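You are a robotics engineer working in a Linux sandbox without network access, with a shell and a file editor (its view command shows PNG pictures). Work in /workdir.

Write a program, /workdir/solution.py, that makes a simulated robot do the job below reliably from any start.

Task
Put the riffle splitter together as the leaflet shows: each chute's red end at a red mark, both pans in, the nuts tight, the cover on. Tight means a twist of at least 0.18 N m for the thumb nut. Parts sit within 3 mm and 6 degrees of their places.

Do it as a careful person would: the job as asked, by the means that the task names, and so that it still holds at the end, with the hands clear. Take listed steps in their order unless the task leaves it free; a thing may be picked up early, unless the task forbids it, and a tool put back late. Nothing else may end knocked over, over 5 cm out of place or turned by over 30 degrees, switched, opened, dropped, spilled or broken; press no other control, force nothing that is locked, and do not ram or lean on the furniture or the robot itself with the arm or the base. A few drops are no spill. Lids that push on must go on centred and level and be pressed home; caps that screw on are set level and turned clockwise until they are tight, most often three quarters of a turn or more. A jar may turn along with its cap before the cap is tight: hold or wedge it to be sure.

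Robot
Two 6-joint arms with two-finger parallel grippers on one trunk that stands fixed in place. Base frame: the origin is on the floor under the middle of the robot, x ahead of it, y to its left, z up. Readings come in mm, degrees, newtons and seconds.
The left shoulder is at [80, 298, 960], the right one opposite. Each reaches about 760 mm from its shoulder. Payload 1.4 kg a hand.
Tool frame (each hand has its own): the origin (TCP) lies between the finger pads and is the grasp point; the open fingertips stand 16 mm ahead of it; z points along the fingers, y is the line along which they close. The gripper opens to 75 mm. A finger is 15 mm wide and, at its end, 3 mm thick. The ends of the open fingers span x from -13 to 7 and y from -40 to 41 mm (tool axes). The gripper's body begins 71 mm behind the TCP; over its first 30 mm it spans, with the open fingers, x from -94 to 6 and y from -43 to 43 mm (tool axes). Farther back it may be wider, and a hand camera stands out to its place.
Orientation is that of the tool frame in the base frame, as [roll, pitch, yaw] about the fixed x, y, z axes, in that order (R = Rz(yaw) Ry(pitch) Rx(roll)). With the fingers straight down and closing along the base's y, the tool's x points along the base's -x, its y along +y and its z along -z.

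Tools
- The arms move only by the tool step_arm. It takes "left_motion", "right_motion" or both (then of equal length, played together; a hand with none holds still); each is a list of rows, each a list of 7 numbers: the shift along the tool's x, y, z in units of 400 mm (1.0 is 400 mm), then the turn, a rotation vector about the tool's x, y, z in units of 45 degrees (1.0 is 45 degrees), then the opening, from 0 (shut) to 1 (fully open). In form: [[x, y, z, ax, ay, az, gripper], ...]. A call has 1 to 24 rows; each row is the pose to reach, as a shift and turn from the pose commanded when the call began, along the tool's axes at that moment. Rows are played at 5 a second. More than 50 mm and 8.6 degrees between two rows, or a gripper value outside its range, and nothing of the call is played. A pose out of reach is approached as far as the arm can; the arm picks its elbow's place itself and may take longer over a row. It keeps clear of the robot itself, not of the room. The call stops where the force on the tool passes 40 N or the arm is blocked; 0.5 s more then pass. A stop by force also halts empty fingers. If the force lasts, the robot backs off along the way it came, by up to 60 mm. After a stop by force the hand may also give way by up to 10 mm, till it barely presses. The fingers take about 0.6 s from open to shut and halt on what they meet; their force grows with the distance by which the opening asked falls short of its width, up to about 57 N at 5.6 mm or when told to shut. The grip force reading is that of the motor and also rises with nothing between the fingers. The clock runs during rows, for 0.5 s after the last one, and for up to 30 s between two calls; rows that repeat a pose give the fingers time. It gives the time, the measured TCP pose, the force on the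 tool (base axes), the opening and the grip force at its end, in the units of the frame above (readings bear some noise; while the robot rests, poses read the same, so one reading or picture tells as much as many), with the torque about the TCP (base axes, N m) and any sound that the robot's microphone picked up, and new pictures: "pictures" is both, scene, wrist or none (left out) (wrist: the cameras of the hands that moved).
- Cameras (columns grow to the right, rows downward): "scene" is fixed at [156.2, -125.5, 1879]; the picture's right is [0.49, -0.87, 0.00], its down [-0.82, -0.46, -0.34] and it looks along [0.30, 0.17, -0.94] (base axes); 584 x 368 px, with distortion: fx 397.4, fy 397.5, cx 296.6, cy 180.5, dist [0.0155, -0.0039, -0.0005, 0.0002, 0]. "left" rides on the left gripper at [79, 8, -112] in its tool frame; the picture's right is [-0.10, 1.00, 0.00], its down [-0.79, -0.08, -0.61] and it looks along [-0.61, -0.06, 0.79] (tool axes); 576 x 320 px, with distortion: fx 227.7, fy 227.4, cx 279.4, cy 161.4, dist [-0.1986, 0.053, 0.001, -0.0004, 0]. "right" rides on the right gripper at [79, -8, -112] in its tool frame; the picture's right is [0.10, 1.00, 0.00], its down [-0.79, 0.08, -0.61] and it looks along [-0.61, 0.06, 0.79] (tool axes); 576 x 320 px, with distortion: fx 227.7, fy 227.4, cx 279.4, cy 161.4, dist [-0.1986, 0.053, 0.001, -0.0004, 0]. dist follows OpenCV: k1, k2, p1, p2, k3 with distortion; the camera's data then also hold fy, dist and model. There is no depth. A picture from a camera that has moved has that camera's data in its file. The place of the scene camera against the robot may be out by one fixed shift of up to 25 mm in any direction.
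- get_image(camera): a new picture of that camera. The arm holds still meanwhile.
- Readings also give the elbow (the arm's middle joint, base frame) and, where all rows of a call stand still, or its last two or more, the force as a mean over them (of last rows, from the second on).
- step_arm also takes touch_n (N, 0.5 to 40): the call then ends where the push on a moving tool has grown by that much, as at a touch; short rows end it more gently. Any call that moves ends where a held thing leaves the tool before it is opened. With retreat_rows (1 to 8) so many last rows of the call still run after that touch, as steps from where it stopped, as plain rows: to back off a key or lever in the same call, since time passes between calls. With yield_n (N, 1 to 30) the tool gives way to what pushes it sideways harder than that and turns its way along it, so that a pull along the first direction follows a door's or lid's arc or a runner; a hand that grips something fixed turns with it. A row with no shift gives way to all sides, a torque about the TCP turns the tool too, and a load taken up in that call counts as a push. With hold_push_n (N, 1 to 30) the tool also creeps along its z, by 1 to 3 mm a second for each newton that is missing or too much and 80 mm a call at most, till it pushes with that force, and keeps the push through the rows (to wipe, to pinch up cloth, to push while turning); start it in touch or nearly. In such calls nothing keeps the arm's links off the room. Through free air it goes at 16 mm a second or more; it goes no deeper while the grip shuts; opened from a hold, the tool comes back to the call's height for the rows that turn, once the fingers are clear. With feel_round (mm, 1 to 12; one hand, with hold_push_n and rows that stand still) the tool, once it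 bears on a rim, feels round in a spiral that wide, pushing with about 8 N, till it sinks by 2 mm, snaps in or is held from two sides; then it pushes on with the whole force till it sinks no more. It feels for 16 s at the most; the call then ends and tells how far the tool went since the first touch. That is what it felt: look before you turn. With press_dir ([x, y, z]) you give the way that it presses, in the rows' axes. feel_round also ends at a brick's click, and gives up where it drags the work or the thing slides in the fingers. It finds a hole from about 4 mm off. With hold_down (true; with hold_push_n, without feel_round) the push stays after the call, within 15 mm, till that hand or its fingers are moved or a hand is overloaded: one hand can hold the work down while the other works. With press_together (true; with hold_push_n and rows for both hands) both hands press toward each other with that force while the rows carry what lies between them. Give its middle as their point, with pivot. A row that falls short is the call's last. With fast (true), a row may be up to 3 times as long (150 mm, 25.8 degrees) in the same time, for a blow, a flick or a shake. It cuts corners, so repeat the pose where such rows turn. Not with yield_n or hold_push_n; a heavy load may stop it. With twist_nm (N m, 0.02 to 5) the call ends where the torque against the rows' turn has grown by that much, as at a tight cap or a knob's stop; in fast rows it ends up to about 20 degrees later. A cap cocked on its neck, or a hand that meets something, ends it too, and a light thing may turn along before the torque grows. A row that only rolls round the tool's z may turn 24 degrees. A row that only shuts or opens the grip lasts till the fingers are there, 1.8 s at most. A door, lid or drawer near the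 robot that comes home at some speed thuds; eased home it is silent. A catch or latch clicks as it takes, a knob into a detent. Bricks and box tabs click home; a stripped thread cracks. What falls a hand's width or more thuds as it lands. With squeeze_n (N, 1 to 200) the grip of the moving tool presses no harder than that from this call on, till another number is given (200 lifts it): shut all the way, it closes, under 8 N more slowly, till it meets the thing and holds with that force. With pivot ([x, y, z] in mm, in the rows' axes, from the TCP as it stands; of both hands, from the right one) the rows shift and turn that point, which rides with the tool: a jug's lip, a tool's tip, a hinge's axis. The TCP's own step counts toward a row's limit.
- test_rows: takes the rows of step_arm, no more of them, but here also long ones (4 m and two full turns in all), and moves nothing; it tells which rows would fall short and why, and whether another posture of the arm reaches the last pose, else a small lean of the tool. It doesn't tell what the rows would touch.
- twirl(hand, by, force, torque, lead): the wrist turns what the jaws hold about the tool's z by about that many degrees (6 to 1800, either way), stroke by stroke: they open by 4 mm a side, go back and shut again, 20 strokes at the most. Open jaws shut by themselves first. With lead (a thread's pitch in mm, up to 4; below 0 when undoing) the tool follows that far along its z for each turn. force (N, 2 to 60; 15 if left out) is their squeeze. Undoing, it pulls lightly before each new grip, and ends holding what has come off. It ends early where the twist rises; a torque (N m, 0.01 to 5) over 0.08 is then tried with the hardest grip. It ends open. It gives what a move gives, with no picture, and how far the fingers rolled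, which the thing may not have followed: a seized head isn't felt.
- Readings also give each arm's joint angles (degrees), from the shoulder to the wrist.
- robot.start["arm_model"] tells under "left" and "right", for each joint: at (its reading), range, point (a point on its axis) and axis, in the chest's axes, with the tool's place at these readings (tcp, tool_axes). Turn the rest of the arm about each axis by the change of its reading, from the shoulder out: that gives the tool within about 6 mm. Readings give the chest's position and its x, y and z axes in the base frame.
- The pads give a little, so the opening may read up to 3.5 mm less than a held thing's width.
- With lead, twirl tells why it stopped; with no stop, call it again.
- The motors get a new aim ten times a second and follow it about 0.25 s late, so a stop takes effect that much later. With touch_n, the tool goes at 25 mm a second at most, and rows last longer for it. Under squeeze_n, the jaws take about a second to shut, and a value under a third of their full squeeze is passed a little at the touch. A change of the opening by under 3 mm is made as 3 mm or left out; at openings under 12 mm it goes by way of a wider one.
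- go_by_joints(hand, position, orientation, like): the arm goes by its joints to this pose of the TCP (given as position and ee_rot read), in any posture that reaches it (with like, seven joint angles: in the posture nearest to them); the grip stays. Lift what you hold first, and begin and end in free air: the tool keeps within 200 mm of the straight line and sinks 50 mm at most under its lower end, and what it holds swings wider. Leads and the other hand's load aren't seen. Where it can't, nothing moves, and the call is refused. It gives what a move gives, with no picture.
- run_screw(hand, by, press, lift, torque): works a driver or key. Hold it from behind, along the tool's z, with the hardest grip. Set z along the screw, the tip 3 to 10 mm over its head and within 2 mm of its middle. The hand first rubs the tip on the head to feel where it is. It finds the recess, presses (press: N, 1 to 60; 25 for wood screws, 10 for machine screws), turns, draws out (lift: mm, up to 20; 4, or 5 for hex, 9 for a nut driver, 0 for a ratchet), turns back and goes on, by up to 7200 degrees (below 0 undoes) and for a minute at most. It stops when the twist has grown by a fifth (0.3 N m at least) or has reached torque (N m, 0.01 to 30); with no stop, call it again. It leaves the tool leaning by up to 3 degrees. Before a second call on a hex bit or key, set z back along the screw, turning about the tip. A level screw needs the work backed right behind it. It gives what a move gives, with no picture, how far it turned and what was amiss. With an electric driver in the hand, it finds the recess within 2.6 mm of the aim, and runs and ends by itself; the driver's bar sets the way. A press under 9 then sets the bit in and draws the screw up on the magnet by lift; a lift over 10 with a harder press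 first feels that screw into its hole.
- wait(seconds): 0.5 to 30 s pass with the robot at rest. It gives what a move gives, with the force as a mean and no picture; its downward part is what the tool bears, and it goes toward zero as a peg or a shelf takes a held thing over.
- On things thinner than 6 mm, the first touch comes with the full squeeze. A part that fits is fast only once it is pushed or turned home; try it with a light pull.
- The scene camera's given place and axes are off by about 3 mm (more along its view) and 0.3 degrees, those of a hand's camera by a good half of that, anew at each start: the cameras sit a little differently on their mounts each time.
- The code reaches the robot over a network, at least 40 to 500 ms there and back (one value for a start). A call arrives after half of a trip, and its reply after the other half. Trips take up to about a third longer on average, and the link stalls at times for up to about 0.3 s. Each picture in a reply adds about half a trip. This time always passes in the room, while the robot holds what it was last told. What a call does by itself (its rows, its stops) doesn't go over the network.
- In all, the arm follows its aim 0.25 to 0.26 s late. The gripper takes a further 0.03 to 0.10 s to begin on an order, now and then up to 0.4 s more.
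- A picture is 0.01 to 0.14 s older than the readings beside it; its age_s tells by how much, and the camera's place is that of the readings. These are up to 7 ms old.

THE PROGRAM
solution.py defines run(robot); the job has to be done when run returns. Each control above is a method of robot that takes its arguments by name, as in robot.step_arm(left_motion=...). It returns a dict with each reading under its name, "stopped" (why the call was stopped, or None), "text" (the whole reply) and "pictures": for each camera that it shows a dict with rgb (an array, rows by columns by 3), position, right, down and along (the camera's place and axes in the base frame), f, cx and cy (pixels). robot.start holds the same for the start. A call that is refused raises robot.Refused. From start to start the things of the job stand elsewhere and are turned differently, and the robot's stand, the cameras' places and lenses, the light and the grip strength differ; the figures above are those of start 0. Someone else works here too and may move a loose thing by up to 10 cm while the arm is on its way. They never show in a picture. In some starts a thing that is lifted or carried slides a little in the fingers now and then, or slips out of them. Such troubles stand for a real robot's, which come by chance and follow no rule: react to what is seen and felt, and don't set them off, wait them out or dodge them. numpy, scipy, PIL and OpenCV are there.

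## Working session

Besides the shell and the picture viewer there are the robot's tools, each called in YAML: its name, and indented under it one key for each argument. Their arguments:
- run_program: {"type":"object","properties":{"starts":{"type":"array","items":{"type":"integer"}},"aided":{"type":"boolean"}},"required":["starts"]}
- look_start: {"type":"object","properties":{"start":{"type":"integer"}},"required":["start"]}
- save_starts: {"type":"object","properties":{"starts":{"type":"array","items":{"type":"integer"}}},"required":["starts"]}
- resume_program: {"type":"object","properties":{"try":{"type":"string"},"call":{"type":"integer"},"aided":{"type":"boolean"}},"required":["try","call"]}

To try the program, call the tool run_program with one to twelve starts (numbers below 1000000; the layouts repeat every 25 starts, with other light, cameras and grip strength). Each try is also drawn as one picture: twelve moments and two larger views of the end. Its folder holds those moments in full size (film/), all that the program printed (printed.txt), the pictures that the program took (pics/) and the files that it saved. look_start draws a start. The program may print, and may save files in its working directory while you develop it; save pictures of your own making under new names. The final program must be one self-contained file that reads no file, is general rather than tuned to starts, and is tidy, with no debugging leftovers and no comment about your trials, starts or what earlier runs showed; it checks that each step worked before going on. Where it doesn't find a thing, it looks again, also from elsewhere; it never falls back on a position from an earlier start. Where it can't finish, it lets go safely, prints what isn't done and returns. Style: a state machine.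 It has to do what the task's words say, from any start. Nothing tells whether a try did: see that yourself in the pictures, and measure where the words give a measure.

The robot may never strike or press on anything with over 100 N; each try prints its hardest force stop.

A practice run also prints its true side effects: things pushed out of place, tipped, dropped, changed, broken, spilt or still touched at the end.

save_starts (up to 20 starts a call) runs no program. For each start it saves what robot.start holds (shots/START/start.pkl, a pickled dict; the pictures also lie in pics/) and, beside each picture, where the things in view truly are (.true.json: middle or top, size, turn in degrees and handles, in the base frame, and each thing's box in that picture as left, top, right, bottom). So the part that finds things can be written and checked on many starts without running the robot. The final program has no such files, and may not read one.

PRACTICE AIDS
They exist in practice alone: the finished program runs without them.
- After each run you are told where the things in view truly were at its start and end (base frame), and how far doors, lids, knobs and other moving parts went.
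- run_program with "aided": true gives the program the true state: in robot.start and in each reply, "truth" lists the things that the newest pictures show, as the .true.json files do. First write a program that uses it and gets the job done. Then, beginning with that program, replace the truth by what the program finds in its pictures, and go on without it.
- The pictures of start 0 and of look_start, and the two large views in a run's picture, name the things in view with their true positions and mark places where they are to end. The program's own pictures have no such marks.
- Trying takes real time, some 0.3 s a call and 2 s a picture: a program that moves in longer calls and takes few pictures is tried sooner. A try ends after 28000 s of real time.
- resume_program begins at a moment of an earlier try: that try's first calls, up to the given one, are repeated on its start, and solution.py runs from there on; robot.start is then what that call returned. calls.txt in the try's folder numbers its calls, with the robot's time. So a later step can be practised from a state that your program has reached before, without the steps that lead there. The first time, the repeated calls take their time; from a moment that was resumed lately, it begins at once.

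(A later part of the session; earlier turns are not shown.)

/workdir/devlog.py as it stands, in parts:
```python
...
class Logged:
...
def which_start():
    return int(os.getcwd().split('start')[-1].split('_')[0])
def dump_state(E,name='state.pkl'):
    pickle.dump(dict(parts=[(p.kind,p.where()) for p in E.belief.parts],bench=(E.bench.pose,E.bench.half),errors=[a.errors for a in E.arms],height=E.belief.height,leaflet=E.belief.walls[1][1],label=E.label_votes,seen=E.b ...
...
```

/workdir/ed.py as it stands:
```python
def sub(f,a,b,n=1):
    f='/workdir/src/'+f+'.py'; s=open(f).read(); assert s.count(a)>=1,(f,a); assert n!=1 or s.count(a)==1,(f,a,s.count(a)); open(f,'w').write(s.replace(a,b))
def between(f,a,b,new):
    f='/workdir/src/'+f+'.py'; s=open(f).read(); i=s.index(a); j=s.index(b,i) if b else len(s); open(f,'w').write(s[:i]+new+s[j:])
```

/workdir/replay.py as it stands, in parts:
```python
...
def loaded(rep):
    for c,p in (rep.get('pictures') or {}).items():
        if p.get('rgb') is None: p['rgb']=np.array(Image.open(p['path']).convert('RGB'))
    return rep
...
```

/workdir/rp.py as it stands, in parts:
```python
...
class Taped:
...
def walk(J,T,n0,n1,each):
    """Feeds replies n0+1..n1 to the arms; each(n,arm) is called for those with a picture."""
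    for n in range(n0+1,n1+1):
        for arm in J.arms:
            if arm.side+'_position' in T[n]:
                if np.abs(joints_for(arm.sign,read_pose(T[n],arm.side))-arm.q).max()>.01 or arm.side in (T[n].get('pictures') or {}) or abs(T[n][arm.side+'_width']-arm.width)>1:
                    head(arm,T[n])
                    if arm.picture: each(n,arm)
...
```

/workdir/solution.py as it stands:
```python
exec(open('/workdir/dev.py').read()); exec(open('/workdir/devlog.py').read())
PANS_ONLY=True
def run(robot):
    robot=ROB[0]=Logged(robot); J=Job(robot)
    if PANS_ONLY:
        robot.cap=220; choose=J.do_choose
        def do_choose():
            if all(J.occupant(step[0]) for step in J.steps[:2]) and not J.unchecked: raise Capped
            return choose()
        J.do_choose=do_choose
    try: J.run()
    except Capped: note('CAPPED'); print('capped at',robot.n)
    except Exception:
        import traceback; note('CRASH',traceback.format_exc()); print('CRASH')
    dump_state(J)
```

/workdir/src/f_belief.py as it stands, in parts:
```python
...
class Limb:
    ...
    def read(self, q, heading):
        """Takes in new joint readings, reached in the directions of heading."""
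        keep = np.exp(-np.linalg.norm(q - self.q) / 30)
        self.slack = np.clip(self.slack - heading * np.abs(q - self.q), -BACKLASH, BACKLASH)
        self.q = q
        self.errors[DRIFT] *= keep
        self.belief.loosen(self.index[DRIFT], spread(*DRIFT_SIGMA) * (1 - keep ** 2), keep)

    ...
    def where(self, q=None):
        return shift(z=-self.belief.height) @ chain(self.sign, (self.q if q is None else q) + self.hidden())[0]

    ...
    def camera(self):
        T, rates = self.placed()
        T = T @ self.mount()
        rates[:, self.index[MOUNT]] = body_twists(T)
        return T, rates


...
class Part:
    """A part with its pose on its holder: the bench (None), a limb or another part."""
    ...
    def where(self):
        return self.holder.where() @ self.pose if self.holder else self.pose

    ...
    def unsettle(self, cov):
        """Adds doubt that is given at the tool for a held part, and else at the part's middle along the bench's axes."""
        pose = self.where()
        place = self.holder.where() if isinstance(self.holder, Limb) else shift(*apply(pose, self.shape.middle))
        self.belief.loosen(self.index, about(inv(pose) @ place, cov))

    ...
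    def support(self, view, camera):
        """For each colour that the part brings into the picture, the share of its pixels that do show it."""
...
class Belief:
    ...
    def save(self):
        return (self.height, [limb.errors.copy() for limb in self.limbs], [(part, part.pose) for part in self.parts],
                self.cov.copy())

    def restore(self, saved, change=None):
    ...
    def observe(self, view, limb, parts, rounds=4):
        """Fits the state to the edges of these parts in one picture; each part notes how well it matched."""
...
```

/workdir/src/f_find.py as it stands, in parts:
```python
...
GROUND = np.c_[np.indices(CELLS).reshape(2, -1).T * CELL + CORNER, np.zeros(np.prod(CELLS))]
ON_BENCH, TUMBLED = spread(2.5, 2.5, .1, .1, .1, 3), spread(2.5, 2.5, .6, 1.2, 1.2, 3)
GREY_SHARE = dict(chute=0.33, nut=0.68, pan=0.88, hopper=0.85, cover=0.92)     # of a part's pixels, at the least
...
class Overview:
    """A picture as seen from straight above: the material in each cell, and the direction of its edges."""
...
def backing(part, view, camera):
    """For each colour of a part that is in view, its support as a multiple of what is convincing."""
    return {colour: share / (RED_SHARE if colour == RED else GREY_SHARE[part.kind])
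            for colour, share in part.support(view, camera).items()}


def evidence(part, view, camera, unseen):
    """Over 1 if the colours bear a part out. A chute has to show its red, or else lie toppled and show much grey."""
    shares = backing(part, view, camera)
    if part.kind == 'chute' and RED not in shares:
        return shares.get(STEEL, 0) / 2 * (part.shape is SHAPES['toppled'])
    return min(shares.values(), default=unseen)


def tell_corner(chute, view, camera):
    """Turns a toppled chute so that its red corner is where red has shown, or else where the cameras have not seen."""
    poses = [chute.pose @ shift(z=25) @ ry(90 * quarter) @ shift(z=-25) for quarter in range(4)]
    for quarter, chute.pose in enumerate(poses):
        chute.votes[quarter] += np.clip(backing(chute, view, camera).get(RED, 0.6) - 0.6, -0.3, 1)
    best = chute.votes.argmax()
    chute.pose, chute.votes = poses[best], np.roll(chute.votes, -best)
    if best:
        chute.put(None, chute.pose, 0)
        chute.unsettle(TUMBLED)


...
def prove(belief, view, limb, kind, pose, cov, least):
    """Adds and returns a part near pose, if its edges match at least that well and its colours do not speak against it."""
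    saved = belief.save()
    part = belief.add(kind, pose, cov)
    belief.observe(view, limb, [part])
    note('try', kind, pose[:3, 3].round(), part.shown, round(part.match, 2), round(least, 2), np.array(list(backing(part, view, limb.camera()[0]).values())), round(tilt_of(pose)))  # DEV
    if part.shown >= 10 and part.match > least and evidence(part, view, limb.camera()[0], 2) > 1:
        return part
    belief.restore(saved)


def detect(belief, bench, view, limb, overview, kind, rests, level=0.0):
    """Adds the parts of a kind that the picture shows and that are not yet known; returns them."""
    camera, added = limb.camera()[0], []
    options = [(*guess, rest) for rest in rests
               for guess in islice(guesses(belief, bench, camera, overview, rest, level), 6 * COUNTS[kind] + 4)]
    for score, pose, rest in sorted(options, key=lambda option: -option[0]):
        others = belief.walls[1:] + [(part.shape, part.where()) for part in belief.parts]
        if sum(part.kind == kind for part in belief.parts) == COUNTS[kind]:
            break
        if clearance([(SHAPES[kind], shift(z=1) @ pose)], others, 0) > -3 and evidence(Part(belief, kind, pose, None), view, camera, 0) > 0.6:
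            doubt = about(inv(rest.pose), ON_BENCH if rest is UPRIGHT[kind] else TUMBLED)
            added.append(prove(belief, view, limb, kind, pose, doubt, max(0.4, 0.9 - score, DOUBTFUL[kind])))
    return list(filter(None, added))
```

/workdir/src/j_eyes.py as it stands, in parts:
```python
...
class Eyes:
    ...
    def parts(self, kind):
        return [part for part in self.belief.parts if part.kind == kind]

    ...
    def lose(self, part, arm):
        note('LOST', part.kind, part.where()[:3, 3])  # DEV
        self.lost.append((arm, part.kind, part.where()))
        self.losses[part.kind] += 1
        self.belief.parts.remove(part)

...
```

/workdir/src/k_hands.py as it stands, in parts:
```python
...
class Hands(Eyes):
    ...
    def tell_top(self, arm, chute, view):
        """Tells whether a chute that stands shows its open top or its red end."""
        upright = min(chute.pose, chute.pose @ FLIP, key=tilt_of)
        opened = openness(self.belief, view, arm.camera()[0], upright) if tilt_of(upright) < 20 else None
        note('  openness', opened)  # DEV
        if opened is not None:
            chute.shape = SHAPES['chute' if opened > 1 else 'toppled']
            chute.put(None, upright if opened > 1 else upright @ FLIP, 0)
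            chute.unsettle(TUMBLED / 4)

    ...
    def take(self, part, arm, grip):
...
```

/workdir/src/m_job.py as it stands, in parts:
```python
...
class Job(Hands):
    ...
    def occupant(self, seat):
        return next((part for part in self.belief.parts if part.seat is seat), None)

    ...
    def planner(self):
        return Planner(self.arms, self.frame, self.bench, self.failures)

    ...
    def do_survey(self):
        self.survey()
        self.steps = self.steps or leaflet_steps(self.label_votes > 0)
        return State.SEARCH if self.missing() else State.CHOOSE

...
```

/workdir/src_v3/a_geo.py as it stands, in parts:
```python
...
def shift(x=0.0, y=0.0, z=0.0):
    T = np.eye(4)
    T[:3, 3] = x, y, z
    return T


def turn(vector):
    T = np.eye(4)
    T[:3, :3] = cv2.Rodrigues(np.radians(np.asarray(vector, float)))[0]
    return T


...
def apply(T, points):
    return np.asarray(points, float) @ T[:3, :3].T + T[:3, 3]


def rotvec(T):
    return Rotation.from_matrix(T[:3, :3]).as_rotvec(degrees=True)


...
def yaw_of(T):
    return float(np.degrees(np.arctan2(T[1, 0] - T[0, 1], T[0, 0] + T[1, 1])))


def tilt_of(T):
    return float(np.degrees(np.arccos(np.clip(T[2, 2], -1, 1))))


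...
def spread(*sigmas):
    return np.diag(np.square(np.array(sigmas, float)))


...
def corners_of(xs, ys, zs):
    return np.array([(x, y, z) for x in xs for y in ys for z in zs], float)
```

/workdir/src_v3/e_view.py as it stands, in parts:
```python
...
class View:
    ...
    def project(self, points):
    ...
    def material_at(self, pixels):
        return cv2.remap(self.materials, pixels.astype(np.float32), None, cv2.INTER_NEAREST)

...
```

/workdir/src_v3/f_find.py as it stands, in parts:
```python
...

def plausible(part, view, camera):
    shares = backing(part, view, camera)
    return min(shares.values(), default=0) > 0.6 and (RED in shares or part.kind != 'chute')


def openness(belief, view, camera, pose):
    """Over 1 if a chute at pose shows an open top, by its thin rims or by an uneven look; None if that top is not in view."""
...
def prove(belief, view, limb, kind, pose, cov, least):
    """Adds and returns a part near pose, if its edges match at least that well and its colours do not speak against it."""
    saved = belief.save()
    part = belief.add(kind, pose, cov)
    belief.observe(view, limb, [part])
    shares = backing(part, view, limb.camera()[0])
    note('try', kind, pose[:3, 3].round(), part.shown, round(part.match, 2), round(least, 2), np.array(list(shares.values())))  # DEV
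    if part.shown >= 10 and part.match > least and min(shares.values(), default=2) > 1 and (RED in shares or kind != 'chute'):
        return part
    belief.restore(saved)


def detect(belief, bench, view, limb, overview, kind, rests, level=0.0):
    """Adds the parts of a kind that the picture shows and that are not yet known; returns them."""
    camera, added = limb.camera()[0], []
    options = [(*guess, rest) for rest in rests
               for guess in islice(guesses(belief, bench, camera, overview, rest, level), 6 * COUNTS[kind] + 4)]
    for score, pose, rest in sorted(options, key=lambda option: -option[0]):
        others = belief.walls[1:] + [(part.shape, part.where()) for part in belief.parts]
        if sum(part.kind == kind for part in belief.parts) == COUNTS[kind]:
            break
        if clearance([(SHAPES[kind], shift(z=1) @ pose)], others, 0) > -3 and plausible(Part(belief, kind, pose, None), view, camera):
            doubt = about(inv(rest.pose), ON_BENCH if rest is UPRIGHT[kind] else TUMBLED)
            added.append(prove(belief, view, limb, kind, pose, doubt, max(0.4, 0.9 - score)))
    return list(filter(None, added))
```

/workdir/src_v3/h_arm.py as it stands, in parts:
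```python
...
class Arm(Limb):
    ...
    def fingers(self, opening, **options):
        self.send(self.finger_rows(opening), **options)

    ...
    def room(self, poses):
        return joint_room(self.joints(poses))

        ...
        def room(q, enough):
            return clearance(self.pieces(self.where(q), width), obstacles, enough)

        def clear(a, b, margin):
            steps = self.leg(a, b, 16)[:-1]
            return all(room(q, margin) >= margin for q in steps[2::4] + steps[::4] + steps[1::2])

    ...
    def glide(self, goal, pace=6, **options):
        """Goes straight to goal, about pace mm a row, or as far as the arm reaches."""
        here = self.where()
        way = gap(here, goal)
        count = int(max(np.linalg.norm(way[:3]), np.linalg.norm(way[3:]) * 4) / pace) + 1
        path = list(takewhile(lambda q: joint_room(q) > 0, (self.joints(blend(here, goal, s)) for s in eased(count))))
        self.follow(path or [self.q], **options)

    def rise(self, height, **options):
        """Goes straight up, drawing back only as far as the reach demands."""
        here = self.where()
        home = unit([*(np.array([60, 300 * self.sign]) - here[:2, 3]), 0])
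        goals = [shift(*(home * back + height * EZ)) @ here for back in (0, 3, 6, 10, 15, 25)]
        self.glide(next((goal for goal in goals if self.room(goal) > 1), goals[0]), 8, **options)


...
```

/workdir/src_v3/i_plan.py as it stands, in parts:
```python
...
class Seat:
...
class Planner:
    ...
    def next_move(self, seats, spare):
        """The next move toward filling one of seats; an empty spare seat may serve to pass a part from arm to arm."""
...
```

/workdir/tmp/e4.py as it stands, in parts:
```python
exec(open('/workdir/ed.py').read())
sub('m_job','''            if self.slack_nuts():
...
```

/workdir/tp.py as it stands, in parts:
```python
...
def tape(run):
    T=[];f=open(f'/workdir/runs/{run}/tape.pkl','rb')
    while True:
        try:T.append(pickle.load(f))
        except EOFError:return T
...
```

View /workdir/tmp/a.png

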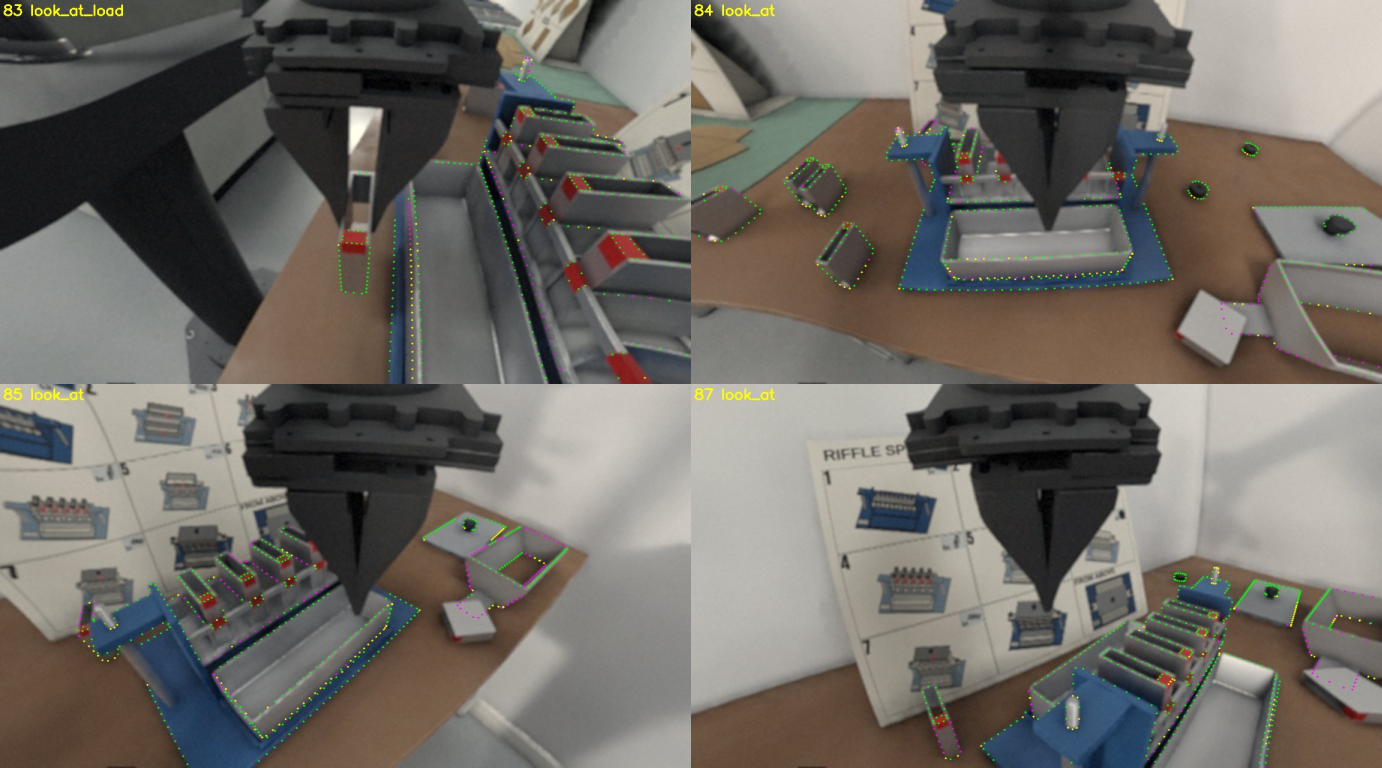

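```bash
cd /workdir; python - <<'E'
exec(open('/workdir/ed.py').read())
sub('f_find',"spread(2.5, 2.5, .6, 1.2, 1.2, 3)","spread(3, 3, 1.5, 2.5, 2.5, 4)")
sub('f_find',"(part.shape is SHAPES['toppled'])\n","(part.shape is SHAPES['toppled'])\n")
sub('f_find',"""    if part.shown >= 10 and part.match > least and evidence(part, view, limb.camera()[0], 2) > 1:""","""    if part.shown >= (20 if tilt_of(pose) > 45 else 10) and part.match > least and evidence(part, view, limb.camera()[0], 2) > 1:""")
sub('f_find',"chute.unsettle(TUMBLED)","chute.unsettle(TUMBLED / 4)")
sub('k_hands',"chute.unsettle(TUMBLED / 4)","chute.unsettle(TUMBLED / 9)")
E
cat > t58.py <<'E'
exec(open('/workdir/rp.py').read())
lines=[]
def note(*a): lines.append(a)
for st in map(int,sys.argv[1].split(',')):
    run=f'021_start{st}'; T=tape(run); R=ROB[0]=Taped(T,0,30); R.start=loaded(T[0]); J=Job(R); J.do_survey(); n1=R.n; sv=J.belief.save()
    COUNTS['chute']=11; res=[]
    def each(n,arm):
        view=arm.view(); J.belief.observe(view,arm,J.belief.parts); lines.clear(); s=J.belief.save()
        new=detect(J.belief,J.bench,view,arm,Overview(view,arm.camera()[0]),'chute',TOPPLED['chute'])
        tr=[l for l in lines if l[0]=='try']; res.extend((l[4],l[3],l[5],l[6].round(1).tolist(),l[2][:2].tolist()) for l in tr)
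        if new: print('  FALSE',st,n,new[0].pose[:3,3].round(),tr[-1][3:])
        J.belief.restore(s)
    walk(J,T,1,n1,each); COUNTS['chute']=10
    print(st,len(res),sorted(res)[::-1][:3])
E
(python t57.py real 2>&1 | head -9 > tmp/o1.txt; python t58.py 100,101,102,104,105 >> tmp/o1.txt 2>&1 & python t58.py 106,107,108,110,114,123,124 > tmp/o2.txt 2>&1; wait); cat tmp/o1.txt tmp/o2.txt | cut -c1-230
```

```text
021_start101
211 tries [([373.0, -218.0], 42, 0.33, [1.6, 0.8], 0), ([364.0, -277.0], 29, 0.31, [3.0, 1.4], 90), ([393.0, -236.0], 27, 0.52, [2.6], 90)] 
     top [([390.0, -228.0, 6.0], 'red', [383.0, -280.0, 7.0], 90, [0.0, 0.0, -0.3, -0.3], 0.52)] []
212 tries [] 
     top [([391.0, -228.0, 6.0], 'red', [383.0, -279.0, 7.0], 90, [0.0, 0.0, -0.2, -0.6], 0.7)] []
213 tries [] 
     top [([391.0, -228.0, 6.0], 'red', [383.0, -280.0, 7.0], 90, [0.0, 0.0, -0.2, -0.6], 0.0)] []
215 tries [] 
     top [([363.0, -270.0, 7.0], 'red', [371.0, -218.0, 7.0], 89, [0.2, -0.6, 0.0, -0.3], 0.77)] []
100 72 [(0.7, 10, np.float32(0.49), [1.8], [459.0, 269.0]), (0.56, 9, np.float32(0.49), [1.9], [509.0, 265.0]), (0.5, 4, np.float32(0.44), [1.3], [777.0, 254.0])]
101 138 [(0.83, 12, np.float32(0.54), [1.6], [688.0, -254.0]), (0.67, 15, np.float32(0.54), [1.7], [688.0, -254.0]), (0.67, 6, np.float32(0.57), [1.5], [804.0, -241.0])]
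102 71 [(1.0, 4, np.float32(0.52), [1.2], [583.0, 12.0]), (0.69, 13, 0.4, [1.8], [354.0, 156.0]), (0.6, 15, np.float32(0.41), [2.8], [374.0, 160.0])]
104 57 [(0.5, 4, np.float32(0.53), [2.5], [509.0, 261.0]), (0.44, 32, np.float32(0.55), [3.0], [359.0, 48.0]), (0.43, 28, np.float32(0.54), [3.0], [363.0, -236.0])]
105 67 [(0.57, 7, np.float32(0.45), [2.3], [452.0, -421.0]), (0.5, 8, np.float32(0.44), [1.8], [659.0, -182.0]), (0.44, 9, np.float32(0.44), [1.5], [704.0, -203.0])]
106 101 [(0.58, 12, np.float32(0.52), [2.4], [464.0, 258.0]), (0.45, 11, np.float32(0.43), [1.8], [397.0, -425.0]), (0.4, 15, np.float32(0.46), [2.0], [664.0, 169.0])]
  FALSE 107 17 [457. 276.  26.] (21, 0.43, 0.4, array([2.05]), 90)
107 63 [(0.57, 7, np.float32(0.43), [2.0], [454.0, 232.0]), (0.43, 28, np.float32(0.55), [3.0], [318.0, -26.0]), (0.43, 28, np.float32(0.55), [3.0], [318.0, -118.0])]
  FALSE 108 3 [597. 452.   7.] (26, 0.58, np.float32(0.57), array([3.03]), 90)
108 192 [(0.58, 26, np.float32(0.57), [3.0], [598.0, 452.0]), (0.5, 14, np.float32(0.53), [3.0], [579.0, 254.0]), (0.5, 4, np.float32(0.59), [2.1], [634.0, 86.0])]
110 111 [(0.75, 4, np.float32(0.59), [1.3], [614.0, 26.0]), (0.75, 4, np.float32(0.57), [1.5], [618.0, 7.0]), (0.75, 4, np.float32(0.57), [1.5], [613.0, 57.0])]
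114 33 [(0.8, 5, np.float32(0.54), [1.2], [776.0, 284.0]), (0.75, 8, np.float32(0.45), [2.1], [760.0, -141.0]), (0.6, 5, np.float32(0.43), [2.0], [675.0, 302.0])]
123 82 [(0.6, 5, np.float32(0.47), [2.1], [522.0, 82.0]), (0.5, 6, np.float32(0.55), [2.1], [679.0, 171.0]), (0.5, 6, np.float32(0.55), [2.1], [679.0, 171.0])]
124 77 [(0.65, 17, np.float32(0.55), [0.9], [501.0, 153.0]), (0.65, 17, np.float32(0.55), [0.9], [451.0, 161.0]), (0.6, 5, np.float32(0.57), [1.3], [685.0, -65.0])]
```

```bash
cd /workdir; python - <<'E'
exec(open('/workdir/ed.py').read())
sub('f_find',"""    for quarter, chute.pose in enumerate(poses):
        chute.votes[quarter] += np.clip(backing(chute, view, camera).get(RED, 0.6) - 0.6, -0.3, 1)
""","""    around = corners_of(np.arange(13, 32, 2), (-6, 0, 6), np.arange(38, 57, 2))
    for quarter, chute.pose in enumerate(poses):
        if RED in chute.support(view, camera):
            red = view.material_at(view.project(apply(inv(camera) @ chute.pose, around))[None]) == RED
            chute.votes[quarter] += 1 if red.mean() > 0.04 else -0.3
""")
between('f_find',"def evidence(","def tell_corner","")
sub('f_find',"def tell_corner","""def plausible(part, view, camera):
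    shares = backing(part, view, camera)
    return min(shares.values(), default=0) > 0.6 and (RED in shares or part.shape is not SHAPES['chute'])


def tell_corner""")
sub('f_find',"evidence(Part(belief, kind, pose, None), view, camera, 0) > 0.6:","plausible(Part(belief, kind, pose, None), view, camera):")
between('f_find',"    note('try'","    belief.restore(saved)","""    shares = backing(part, view, limb.camera()[0])
    note('try', kind, pose[:3, 3].round(), part.shown, round(part.match, 2), round(least, 2), np.array(list(shares.values())), round(tilt_of(pose)))  # DEV
    if kind == 'chute' and RED not in shares:           # a toppled chute may turn its red away, and then has to show all the better
        borne_out = part.shape is SHAPES['toppled'] and part.shown >= 20 and part.match > 0.68 and shares.get(STEEL, 0) > 1.5
    else:
        borne_out = part.shown >= 10 and min(shares.values(), default=2) > 1
    if borne_out and part.match > least:
        return part
""")
E
sed -n '/^def prove/,/^def detect/p' src/f_find.py; (python t57.py real 2>&1 | head -9 > tmp/o1.txt & python t57.py 104 2>&1 | head -6 > tmp/o2.txt; wait); cat tmp/o1.txt tmp/o2.txt | cut -c1-230
```

```text
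def prove(belief, view, limb, kind, pose, cov, least):
    """Adds and returns a part near pose, if its edges match at least that well and its colours do not speak against it."""
    saved = belief.save()
    part = belief.add(kind, pose, cov)
    belief.observe(view, limb, [part])
    shares = backing(part, view, limb.camera()[0])
    note('try', kind, pose[:3, 3].round(), part.shown, round(part.match, 2), round(least, 2), np.array(list(shares.values())), round(tilt_of(pose)))  # DEV
    if kind == 'chute' and RED not in shares:           # a toppled chute may turn its red away, and then has to show all the better
        borne_out = part.shape is SHAPES['toppled'] and part.shown >= 20 and part.match > 0.68 and shares.get(STEEL, 0) > 1.5
    else:
        borne_out = part.shown >= 10 and min(shares.values(), default=2) > 1
    if borne_out and part.match > least:
        return part
    belief.restore(saved)


def detect(belief, bench, view, limb, overview, kind, rests, level=0.0):
021_start101
211 tries [([373.0, -218.0], 42, 0.33, [1.6, 0.8], 0), ([364.0, -277.0], 29, 0.31, [3.0, 1.4], 90), ([393.0, -236.0], 27, 0.52, [2.6], 90), ([358.0, -243.0], 26, 0.46, [2.6], 90)] 
     top [] []
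212 tries [([371.0, -198.0], 39, 0.21, [1.2, 1.0], 0), ([364.0, -278.0], 29, 0.34, [3.0, 1.4], 90), ([393.0, -237.0], 23, 0.7, [2.5], 90)] 
     top [([363.0, -271.0, 6.0], 'red', [372.0, -220.0, 5.0], 90, [1.0, -0.3, 0.0, 0.0], 0.7)] []
213 tries [] 
     top [([363.0, -271.0, 6.0], 'red', [372.0, -220.0, 5.0], 90, [1.0, -0.3, 0.0, 0.0], 0.0)] []
215 tries [] 
     top [([363.0, -272.0, 6.0], 'red', [373.0, -221.0, 6.0], 90, [2.0, -0.3, 0.0, -0.3], 0.62)] []
97 tries [([571.0, 444.0], 32, 0.94, [2.9], 90), ([494.0, 180.0], 25, 0.28, [1.0], 90), ([487.0, 193.0], 25, 0.36, [1.1], 90), ([443.0, 469.0], 30, 0.1, [2.2], 90)] 
     top [([570.0, 443.0, 7.0], 'red', [620.0, 457.0, 7.0], 90, [0.0, -0.3, -0.3, 0.0], 0.94)] []
98 tries [([382.0, 284.0], 25, 0.12, [2.7], 90), ([382.0, 269.0], 26, 0.12, [2.6], 90), ([493.0, 204.0], 22, 0.41, [0.9], 90), ([382.0, 256.0], 24, 0.08, [2.5], 90)] 
     top [([569.0, 441.0, 8.0], 'red', [619.0, 456.0, 7.0], 91, [0.0, -0.6, -0.6, 0.0], 1.0)] []
99 tries [] 
     top [([569.0, 441.0, 8.0], 'red', [619.0, 455.0, 7.0], 91, [0.0, -0.9, -0.9, -0.3], 0.96)] []
```

```bash
cd /workdir; cat > sol_dev.py <<'E'
exec(open('/workdir/dev.py').read()); exec(open('/workdir/devlog.py').read())
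def run(robot):
    robot=ROB[0]=Logged(robot); J=Job(robot)
    try: J.run()
    except Capped: note('CAPPED'); print('capped at',robot.n)
    except Exception:
        import traceback; note('CRASH',traceback.format_exc()); print('CRASH')
    dump_state(J)
E
cat > sol_drop.py <<'E'
exec(open('/workdir/dev.py').read()); exec(open('/workdir/devlog.py').read())
def open_seats(self):
    if any(self.occupant(s) for s in self.steps[2]): raise Capped
    return self.steps[2]
Job.open_seats=open_seats
first_survey=Job.do_survey
def do_survey(self):
    first_survey(self); Job.do_survey=first_survey
    st=which_start(); rng=np.random.default_rng(st)
    move=self.planner().next_move(self.steps[2],[]); arm=move.arm
    self.take(move.part,arm,move.grip)
    pose=move.part.where(); c=shift(*apply(pose,(0,0,25)))
    tip=[rx(32),rx(-32),ry(50),ry(-50)][st%4]; R=rz(yaw_of(pose))
    for k in (1,-1):
        goal=shift(z=20)@c@R@turn(k*rotvec(tip))@inv(R)@inv(c)@arm.where()
        if arm.room(goal)>2: break
    arm.glide(goal); arm.fingers(60); self.lose(move.part,arm); arm.rise(HOVER); arm.fingers(0)
    dummy=Seat('dummy','chute',[])
    for p in self.parts('chute'): p.seat=dummy
    return State.SEARCH
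Job.do_survey=do_survey
old_snap=snap
def snap(B,view,limb,found,tag=''):
    old_snap(B,view,limb,found,tag)
    t=ROB[0].truth; t=t['things'] if isinstance(t,dict) else t
    for p in B.parts:
        if p.shape is SHAPES['toppled']:
            c=apply(p.where(),(0,0,25)); x=min((x for x in t or [] if x['name']=='chute'),key=lambda x:np.linalg.norm(np.array(x['centre'])[:2]-c[:2]),default=None)
            note('   TOP',c.round(),'red',(apply(p.where(),(22,0,47))-c).round(),round(tilt_of(p.where())),p.votes,'| true',x and (x['centre'],x['yaw'],x['tilt']))
def run(robot):
    robot=ROB[0]=Logged(robot); J=Job(robot); robot.cap=170
    try: J.run()
    except Capped: note('CAPPED'); print('capped at',robot.n)
    except Exception:
        import traceback; note('CRASH',traceback.format_exc()); print('CRASH')
E
cp sol_drop.py solution.py; timeout 500 python mock.py 5 2>&1 | tail -3
```

```text
The splitter is assembled.
5 305 calls 869 s 28 []
```

run_program:
  starts: [200,201,202,203,205,206,207,208]
  aided: true

```text
start 200: the program ran to its end; ended at 232 s after 65 calls; force stops 0; side effects: none; picture: runs/023_start200/film.png
truly, at the start (base frame, mm): splitter frame middle [513.0, 34.0, 805.0], turned -92.0 degrees; chute middle [364.0, 160.0, 765.0], turned 175.0 degrees; chute middle [380.0, 222.0, 765.0], turned 85.0 degrees; chute middle [379.0, 289.0, 765.0], turned 72.0 degrees; chute middle [384.0, 345.0, 765.0], turned -109.0 degrees; chute middle [411.0, 417.0, 765.0], turned 94.0 degrees; chute middle [481.0, 234.0, 765.0], turned -176.0 degrees; chute middle [478.0, 283.0, 765.0], turned 90.0 degrees; chute middle [454.0, 326.0, 765.0], turned -119.0 degrees; chute middle [475.0, 378.0, 765.0], turned -83.0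 degrees; chute middle [457.0, 470.0, 765.0], turned 115.0 degrees; catch pan middle [551.0, 309.0, 761.0], turned -91.0 degrees; catch pan middle [698.0, 376.0, 761.0], turned -119.0 degrees; hopper middle [422.0, -292.0, 763.0], turned 91.0 degrees; dust cover middle [564.0, -236.0, 756.0], turned -91.0 degrees; thumb nut middle [672.0, -215.0, 748.0], turned 116.0 degrees
truly, at the end (base frame, mm): splitter frame middle [513.0, 34.0, 805.0], turned -92.0 degrees; chute middle [364.0, 160.0, 765.0], turned 175.0 degrees; chute middle [380.0, 222.0, 765.0], turned 85.0 degrees; chute middle [379.0, 289.0, 765.0], turned 72.0 degrees; chute middle [383.0, 64.0, 766.0], turned 170.0 degrees; chute middle [411.0, 417.0, 765.0], turned 94.0 degrees; chute middle [481.0, 234.0, 765.0], turned -176.0 degrees; chute middle [478.0, 283.0, 765.0], turned 90.0 degrees; chute middle [454.0, 326.0, 765.0], turned -119.0 degrees; chute middle [516.0, 115.0, 827.0], turned -93.0 degrees; chute middle [457.0, 470.0, 765.0], turned 115.0 degrees; catch pan middle [551.0, 309.0, 761.0], turned -91.0 degrees; catch pan middle [698.0, 376.0, 761.0], turned -119.0 degrees; hopper middle [422.0, -292.0, 763.0], turned 91.0 degrees; dust cover middle [564.0, -236.0, 756.0], turned -91.0 degrees; thumb nut middle [672.0, -215.0, 748.0], turned 116.0 degrees
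capped at 65

start 201: the program ran to its end; ended at 381 s after 98 calls; force stops 0; side effects: none; picture: runs/023_start201/film.png
truly, at the start (base frame, mm): splitter frame middle [500.0, -49.0, 805.0], turned 102.0 degrees; chute middle [387.0, 136.0, 765.0], turned -88.0 degrees; chute middle [381.0, 182.0, 765.0], turned 69.0 degrees; chute middle [397.0, 235.0, 765.0], turned 89.0 degrees; chute middle [371.0, 282.0, 765.0], turned -103.0 degrees; chute middle [407.0, 358.0, 765.0], turned -84.0 degrees; chute middle [520.0, 139.0, 765.0], turned -83.0 degrees; chute middle [601.0, 137.0, 765.0], turned 91.0 degrees; chute middle [472.0, 245.0, 765.0], turned -87.0 degrees; chute middle [482.0, 286.0, 765.0], turned -85.0 degrees; chute middle [512.0, 355.0, 765.0], turned 178.0 degrees; catch pan middle [580.0, 260.0, 761.0], turned -80.0 degrees; catch pan middle [689.0, 309.0, 761.0], turned 84.0 degrees; hopper middle [392.0, -404.0, 763.0], turned -90.0 degrees; dust cover middle [519.0, -450.0, 756.0], turned -82.0 degrees; thumb nut middle [573.0, -268.0, 748.0], turned -137.0 degrees
truly, at the end (base frame, mm): splitter frame middle [500.0, -49.0, 805.0], turned 102.0 degrees; chute middle [384.0, 112.0, 747.0], turned -158.0 degrees; chute middle [488.0, 13.0, 827.0], turned 101.0 degrees; chute middle [397.0, 235.0, 765.0], turned 89.0 degrees; chute middle [371.0, 282.0, 765.0], turned -103.0 degrees; chute middle [407.0, 358.0, 765.0], turned -84.0 degrees; chute middle [520.0, 139.0, 765.0], turned -83.0 degrees; chute middle [601.0, 137.0, 765.0], turned 91.0 degrees; chute middle [472.0, 245.0, 765.0], turned -87.0 degrees; chute middle [482.0, 286.0, 765.0], turned -85.0 degrees; chute middle [512.0, 355.0, 765.0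], turned 178.0 degrees; catch pan middle [580.0, 260.0, 761.0], turned -80.0 degrees; catch pan middle [689.0, 309.0, 761.0], turned 84.0 degrees; hopper middle [392.0, -404.0, 763.0], turned -90.0 degrees; dust cover middle [519.0, -450.0, 756.0], turned -82.0 degrees; thumb nut middle [573.0, -268.0, 748.0], turned -137.0 degrees
capped at 98

start 202: the program ran to its end; ended at 257 s after 82 calls; force stops 0; side effects: none; picture: runs/023_start202/film.png
truly, at the start (base frame, mm): splitter frame middle [494.0, -77.0, 805.0], turned -81.0 degrees; chute middle [400.0, 132.0, 765.0], turned -88.0 degrees; chute middle [386.0, 167.0, 765.0], turned 93.0 degrees; chute middle [384.0, 257.0, 765.0], turned 49.0 degrees; chute middle [347.0, 341.0, 765.0], turned -130.0 degrees; chute middle [422.0, 417.0, 765.0], turned 127.0 degrees; chute middle [470.0, 135.0, 765.0], turned -101.0 degrees; chute middle [405.0, 207.0, 765.0], turned 80.0 degrees; chute middle [456.0, 288.0, 765.0], turned -68.0 degrees; chute middle [416.0, 345.0, 765.0], turned -75.0 degrees; chute middle [493.0, 366.0, 765.0], turned 4.0 degrees; catch pan middle [559.0, 249.0, 761.0], turned -90.0 degrees; catch pan middle [701.0, 272.0, 761.0], turned 106.0 degrees; hopper middle [403.0, -433.0, 763.0], turned -96.0 degrees; dust cover middle [554.0, -412.0, 756.0], turned -89.0 degrees; thumb nut middle [657.0, -338.0, 748.0], turned -28.0 degrees
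truly, at the end (base frame, mm): splitter frame middle [494.0, -77.0, 805.0], turned -81.0 degrees; chute middle [396.0, 132.0, 765.0], turned -86.0 degrees; chute middle [386.0, 167.0, 765.0], turned 93.0 degrees; chute middle [384.0, 257.0, 765.0], turned 49.0 degrees; chute middle [347.0, 341.0, 765.0], turned -130.0 degrees; chute middle [422.0, 417.0, 765.0], turned 127.0 degrees; chute middle [481.0, 3.0, 827.0], turned -80.0 degrees; chute middle [405.0, 207.0, 765.0], turned 80.0 degrees; chute middle [456.0, 288.0, 765.0], turned -68.0 degrees; chute middle [416.0, 345.0, 765.0], turned -75.0 degrees; chute middle [493.0, 366.0, 765.0], turned 4.0 degrees; catch pan middle [559.0, 249.0, 761.0], turned -90.0 degrees; catch pan middle [701.0, 272.0, 761.0], turned 106.0 degrees; hopper middle [403.0, -433.0, 763.0], turned -96.0 degrees; dust cover middle [554.0, -412.0, 756.0], turned -89.0 degrees; thumb nut middle [657.0, -338.0, 748.0], turned -28.0 degrees
capped at 82

start 203: the program ran to its end; ended at 184 s after 56 calls; force stops 0; side effects: none; picture: runs/023_start203/film.png
truly, at the start (base frame, mm): splitter frame middle [503.0, -72.0, 805.0], turned -97.0 degrees; chute middle [376.0, 135.0, 765.0], turned -79.0 degrees; chute middle [370.0, 173.0, 765.0], turned 95.0 degrees; chute middle [399.0, 224.0, 765.0], turned 104.0 degrees; chute middle [381.0, 265.0, 765.0], turned -82.0 degrees; chute middle [404.0, 368.0, 765.0], turned 112.0 degrees; chute middle [457.0, 116.0, 765.0], turned 109.0 degrees; chute middle [477.0, 163.0, 765.0], turned 108.0 degrees; chute middle [479.0, 215.0, 765.0], turned -88.0 degrees; chute middle [453.0, 310.0, 765.0], turned 65.0 degrees; chute middle [496.0, 410.0, 765.0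], turned -3.0 degrees; catch pan middle [572.0, 243.0, 761.0], turned -87.0 degrees; catch pan middle [696.0, 269.0, 761.0], turned -101.0 degrees; hopper middle [428.0, -439.0, 763.0], turned -88.0 degrees; dust cover middle [543.0, -370.0, 756.0], turned -90.0 degrees; thumb nut middle [624.0, -267.0, 748.0], turned 179.0 degrees
truly, at the end (base frame, mm): splitter frame middle [503.0, -72.0, 805.0], turned -97.0 degrees; chute middle [514.0, 8.0, 827.0], turned -97.0 degrees; chute middle [370.0, 173.0, 765.0], turned 95.0 degrees; chute middle [399.0, 224.0, 765.0], turned 104.0 degrees; chute middle [381.0, 265.0, 765.0], turned -82.0 degrees; chute middle [404.0, 368.0, 765.0], turned 112.0 degrees; chute middle [457.0, 116.0, 765.0], turned 109.0 degrees; chute middle [477.0, 163.0, 765.0], turned 108.0 degrees; chute middle [479.0, 215.0, 765.0], turned -88.0 degrees; chute middle [453.0, 310.0, 765.0], turned 65.0 degrees; chute middle [496.0, 410.0, 765.0], turned -3.0 degrees; catch pan middle [572.0, 243.0, 761.0], turned -87.0 degrees; catch pan middle [696.0, 269.0, 761.0], turned -101.0 degrees; hopper middle [428.0, -439.0, 763.0], turned -88.0 degrees; dust cover middle [543.0, -370.0, 756.0], turned -90.0 degrees; thumb nut middle [624.0, -267.0, 748.0], turned 179.0 degrees
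capped at 56

start 205: the program ran to its end; ended at 147 s after 43 calls; force stops 0; side effects: none; picture: runs/023_start205/film.png
truly, at the start (base frame, mm): splitter frame middle [524.0, 16.0, 805.0], turned -91.0 degrees; chute middle [388.0, 205.0, 765.0], turned -166.0 degrees; chute middle [339.0, 257.0, 765.0], turned 168.0 degrees; chute middle [378.0, 325.0, 765.0], turned 179.0 degrees; chute middle [378.0, 419.0, 765.0], turned -83.0 degrees; chute middle [424.0, 463.0, 765.0], turned 87.0 degrees; chute middle [468.0, 200.0, 765.0], turned 60.0 degrees; chute middle [450.0, 260.0, 765.0], turned -7.0 degrees; chute middle [417.0, 330.0, 765.0], turned 11.0 degrees; chute middle [472.0, 371.0, 765.0], turned -98.0 degrees; chute middle [531.0, 455.0, 765.0], turned -81.0 degrees; catch pan middle [584.0, 301.0, 761.0], turned -90.0 degrees; catch pan middle [668.0, 350.0, 761.0], turned -92.0 degrees; hopper middle [409.0, -334.0, 763.0], turned -89.0 degrees; dust cover middle [540.0, -257.0, 756.0], turned -88.0 degrees; thumb nut middle [641.0, -255.0, 748.0], turned -99.0 degrees
truly, at the end (base frame, mm): splitter frame middle [524.0, 16.0, 805.0], turned -91.0 degrees; chute middle [388.0, 205.0, 765.0], turned -166.0 degrees; chute middle [339.0, 257.0, 765.0], turned 168.0 degrees; chute middle [421.0, 381.0, 747.0], turned 114.0 degrees; chute middle [374.0, 445.0, 747.0], turned -18.0 degrees; chute middle [424.0, 463.0, 765.0], turned 87.0 degrees; chute middle [468.0, 200.0, 765.0], turned 60.0 degrees; chute middle [450.0, 260.0, 765.0], turned -7.0 degrees; chute middle [417.0, 328.0, 765.0], turned 10.0 degrees; chute middle [526.0, 97.0, 827.0], turned -91.0 degrees; chute middle [531.0, 455.0, 765.0],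 turned -81.0 degrees; catch pan middle [584.0, 301.0, 761.0], turned -90.0 degrees; catch pan middle [668.0, 350.0, 761.0], turned -92.0 degrees; hopper middle [409.0, -334.0, 763.0], turned -89.0 degrees; dust cover middle [540.0, -257.0, 756.0], turned -88.0 degrees; thumb nut middle [641.0, -255.0, 748.0], turned -99.0 degrees
truly, parts that move: brown sample box lid flap turns from 90 (shut) to 0 (open) degrees: 0 at the start, 0 to 0 on the way, 0 at the end
capped at 43

start 206: the program ran to its end; ended at 202 s after 66 calls; force stops 0; side effects: none; picture: runs/023_start206/film.png
truly, at the start (base frame, mm): splitter frame middle [503.0, -76.0, 805.0], turned 92.0 degrees; chute middle [430.0, 138.0, 765.0], turned -85.0 degrees; chute middle [378.0, 171.0, 765.0], turned 88.0 degrees; chute middle [392.0, 213.0, 765.0], turned 65.0 degrees; chute middle [410.0, 269.0, 765.0], turned -65.0 degrees; chute middle [445.0, 386.0, 765.0], turned 109.0 degrees; chute middle [532.0, 108.0, 765.0], turned -88.0 degrees; chute middle [482.0, 195.0, 765.0], turned -79.0 degrees; chute middle [478.0, 231.0, 765.0], turned -90.0 degrees; chute middle [483.0, 298.0, 765.0], turned 101.0 degrees; chute middle [514.0, 383.0, 765.0], turned -72.0 degrees; catch pan middle [563.0, 229.0, 761.0], turned -88.0 degrees; catch pan middle [691.0, 249.0, 761.0], turned -53.0 degrees; hopper middle [408.0, -401.0, 763.0], turned -93.0 degrees; dust cover middle [543.0, -403.0, 756.0], turned -97.0 degrees; thumb nut middle [682.0, -316.0, 748.0], turned -93.0 degrees
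truly, at the end (base frame, mm): splitter frame middle [503.0, -76.0, 805.0], turned 92.0 degrees; chute middle [430.0, 138.0, 765.0], turned -85.0 degrees; chute middle [378.0, 171.0, 765.0], turned 88.0 degrees; chute middle [432.0, 195.0, 766.0], turned 60.0 degrees; chute middle [505.0, -157.0, 827.0], turned 92.0 degrees; chute middle [445.0, 386.0, 765.0], turned 109.0 degrees; chute middle [532.0, 108.0, 765.0], turned -88.0 degrees; chute middle [483.0, 195.0, 765.0], turned -78.0 degrees; chute middle [478.0, 231.0, 765.0], turned -90.0 degrees; chute middle [483.0, 298.0, 765.0], turned 101.0 degrees; chute middle [514.0, 383.0, 765.0], turned -72.0 degrees; catch pan middle [563.0, 229.0, 761.0], turned -88.0 degrees; catch pan middle [691.0, 249.0, 761.0], turned -53.0 degrees; hopper middle [408.0, -401.0, 763.0], turned -93.0 degrees; dust cover middle [543.0, -403.0, 756.0], turned -97.0 degrees; thumb nut middle [682.0, -316.0, 748.0], turned -93.0 degrees
capped at 66

start 207: the program ran to its end; ended at 172 s after 49 calls; force stops 0; side effects: none; picture: runs/023_start207/film.png
truly, at the start (base frame, mm): splitter frame middle [504.0, -85.0, 805.0], turned -89.0 degrees; chute middle [476.0, 92.0, 765.0], turned 74.0 degrees; chute middle [420.0, 151.0, 765.0], turned 164.0 degrees; chute middle [384.0, 247.0, 765.0], turned 108.0 degrees; chute middle [489.0, 309.0, 765.0], turned -51.0 degrees; chute middle [551.0, 397.0, 765.0], turned -143.0 degrees; chute middle [561.0, 115.0, 765.0], turned -77.0 degrees; chute middle [489.0, 142.0, 765.0], turned 69.0 degrees; chute middle [488.0, 222.0, 765.0], turned -83.0 degrees; chute middle [479.0, 258.0, 765.0], turned -98.0 degrees; chute middle [379.0, 323.0, 765.0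], turned 75.0 degrees; catch pan middle [575.0, 258.0, 761.0], turned -95.0 degrees; catch pan middle [696.0, 253.0, 761.0], turned -79.0 degrees; hopper middle [407.0, -412.0, 763.0], turned -90.0 degrees; dust cover middle [544.0, -407.0, 756.0], turned -84.0 degrees; thumb nut middle [692.0, -325.0, 748.0], turned 119.0 degrees
truly, at the end (base frame, mm): splitter frame middle [504.0, -85.0, 805.0], turned -89.0 degrees; chute middle [476.0, 92.0, 765.0], turned 74.0 degrees; chute middle [420.0, 151.0, 765.0], turned 164.0 degrees; chute middle [392.0, 251.0, 765.0], turned 109.0 degrees; chute middle [465.0, 290.0, 766.0], turned -52.0 degrees; chute middle [502.0, -4.0, 827.0], turned -88.0 degrees; chute middle [561.0, 115.0, 765.0], turned -77.0 degrees; chute middle [489.0, 142.0, 765.0], turned 69.0 degrees; chute middle [488.0, 222.0, 765.0], turned -83.0 degrees; chute middle [479.0, 258.0, 765.0], turned -98.0 degrees; chute middle [379.0, 323.0, 765.0], turned 75.0 degrees; catch pan middle [575.0, 258.0, 761.0], turned -95.0 degrees; catch pan middle [696.0, 253.0, 761.0], turned -79.0 degrees; hopper middle [407.0, -412.0, 763.0], turned -90.0 degrees; dust cover middle [544.0, -407.0, 756.0], turned -84.0 degrees; thumb nut middle [692.0, -325.0, 748.0], turned 119.0 degrees
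capped at 49

start 208: the program ran to its end; ended at 542 s after 152 calls; force stops 0; side effects: xr chute2 on the floor; picture: runs/023_start208/film.png
truly, at the start (base frame, mm): splitter frame middle [508.0, -20.0, 805.0], turned -90.0 degrees; chute middle [405.0, 190.0, 765.0], turned 94.0 degrees; chute middle [395.0, 230.0, 765.0], turned 94.0 degrees; chute middle [335.0, 258.0, 765.0], turned -179.0 degrees; chute middle [398.0, 301.0, 765.0], turned -73.0 degrees; chute middle [367.0, 353.0, 765.0], turned -83.0 degrees; chute middle [537.0, 176.0, 765.0], turned -112.0 degrees; chute middle [490.0, 235.0, 765.0], turned 61.0 degrees; chute middle [491.0, 283.0, 765.0], turned -92.0 degrees; chute middle [465.0, 362.0, 765.0], turned -80.0 degrees; chute middle [476.0, 423.0, 765.0], turned -51.0 degrees; catch pan middle [570.0, 322.0, 761.0], turned -92.0 degrees; catch pan middle [661.0, 335.0, 761.0], turned -98.0 degrees; hopper middle [386.0, -421.0, 763.0], turned 87.0 degrees; dust cover middle [526.0, -334.0, 756.0], turned -100.0 degrees; thumb nut middle [595.0, -200.0, 748.0], turned -14.0 degrees
truly, at the end (base frame, mm): splitter frame middle [508.0, -20.0, 805.0], turned -90.0 degrees; chute middle [405.0, 190.0, 765.0], turned 94.0 degrees; chute middle [395.0, 230.0, 765.0], turned 94.0 degrees; chute middle [301.0, 410.0, 7.0], turned 178.0 degrees; chute middle [398.0, 301.0, 765.0], turned -73.0 degrees; chute middle [507.0, 61.0, 828.0], turned 90.0 degrees; chute middle [537.0, 176.0, 765.0], turned -112.0 degrees; chute middle [490.0, 235.0, 765.0], turned 61.0 degrees; chute middle [491.0, 283.0, 765.0], turned -92.0 degrees; chute middle [465.0, 362.0, 765.0], turned -80.0 degrees; chute middle [476.0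, 423.0, 765.0], turned -51.0 degrees; catch pan middle [570.0, 322.0, 761.0], turned -92.0 degrees; catch pan middle [661.0, 335.0, 761.0], turned -98.0 degrees; hopper middle [386.0, -421.0, 763.0], turned 87.0 degrees; dust cover middle [526.0, -334.0, 756.0], turned -100.0 degrees; thumb nut middle [595.0, -200.0, 748.0], turned -14.0 degrees
capped at 152
```

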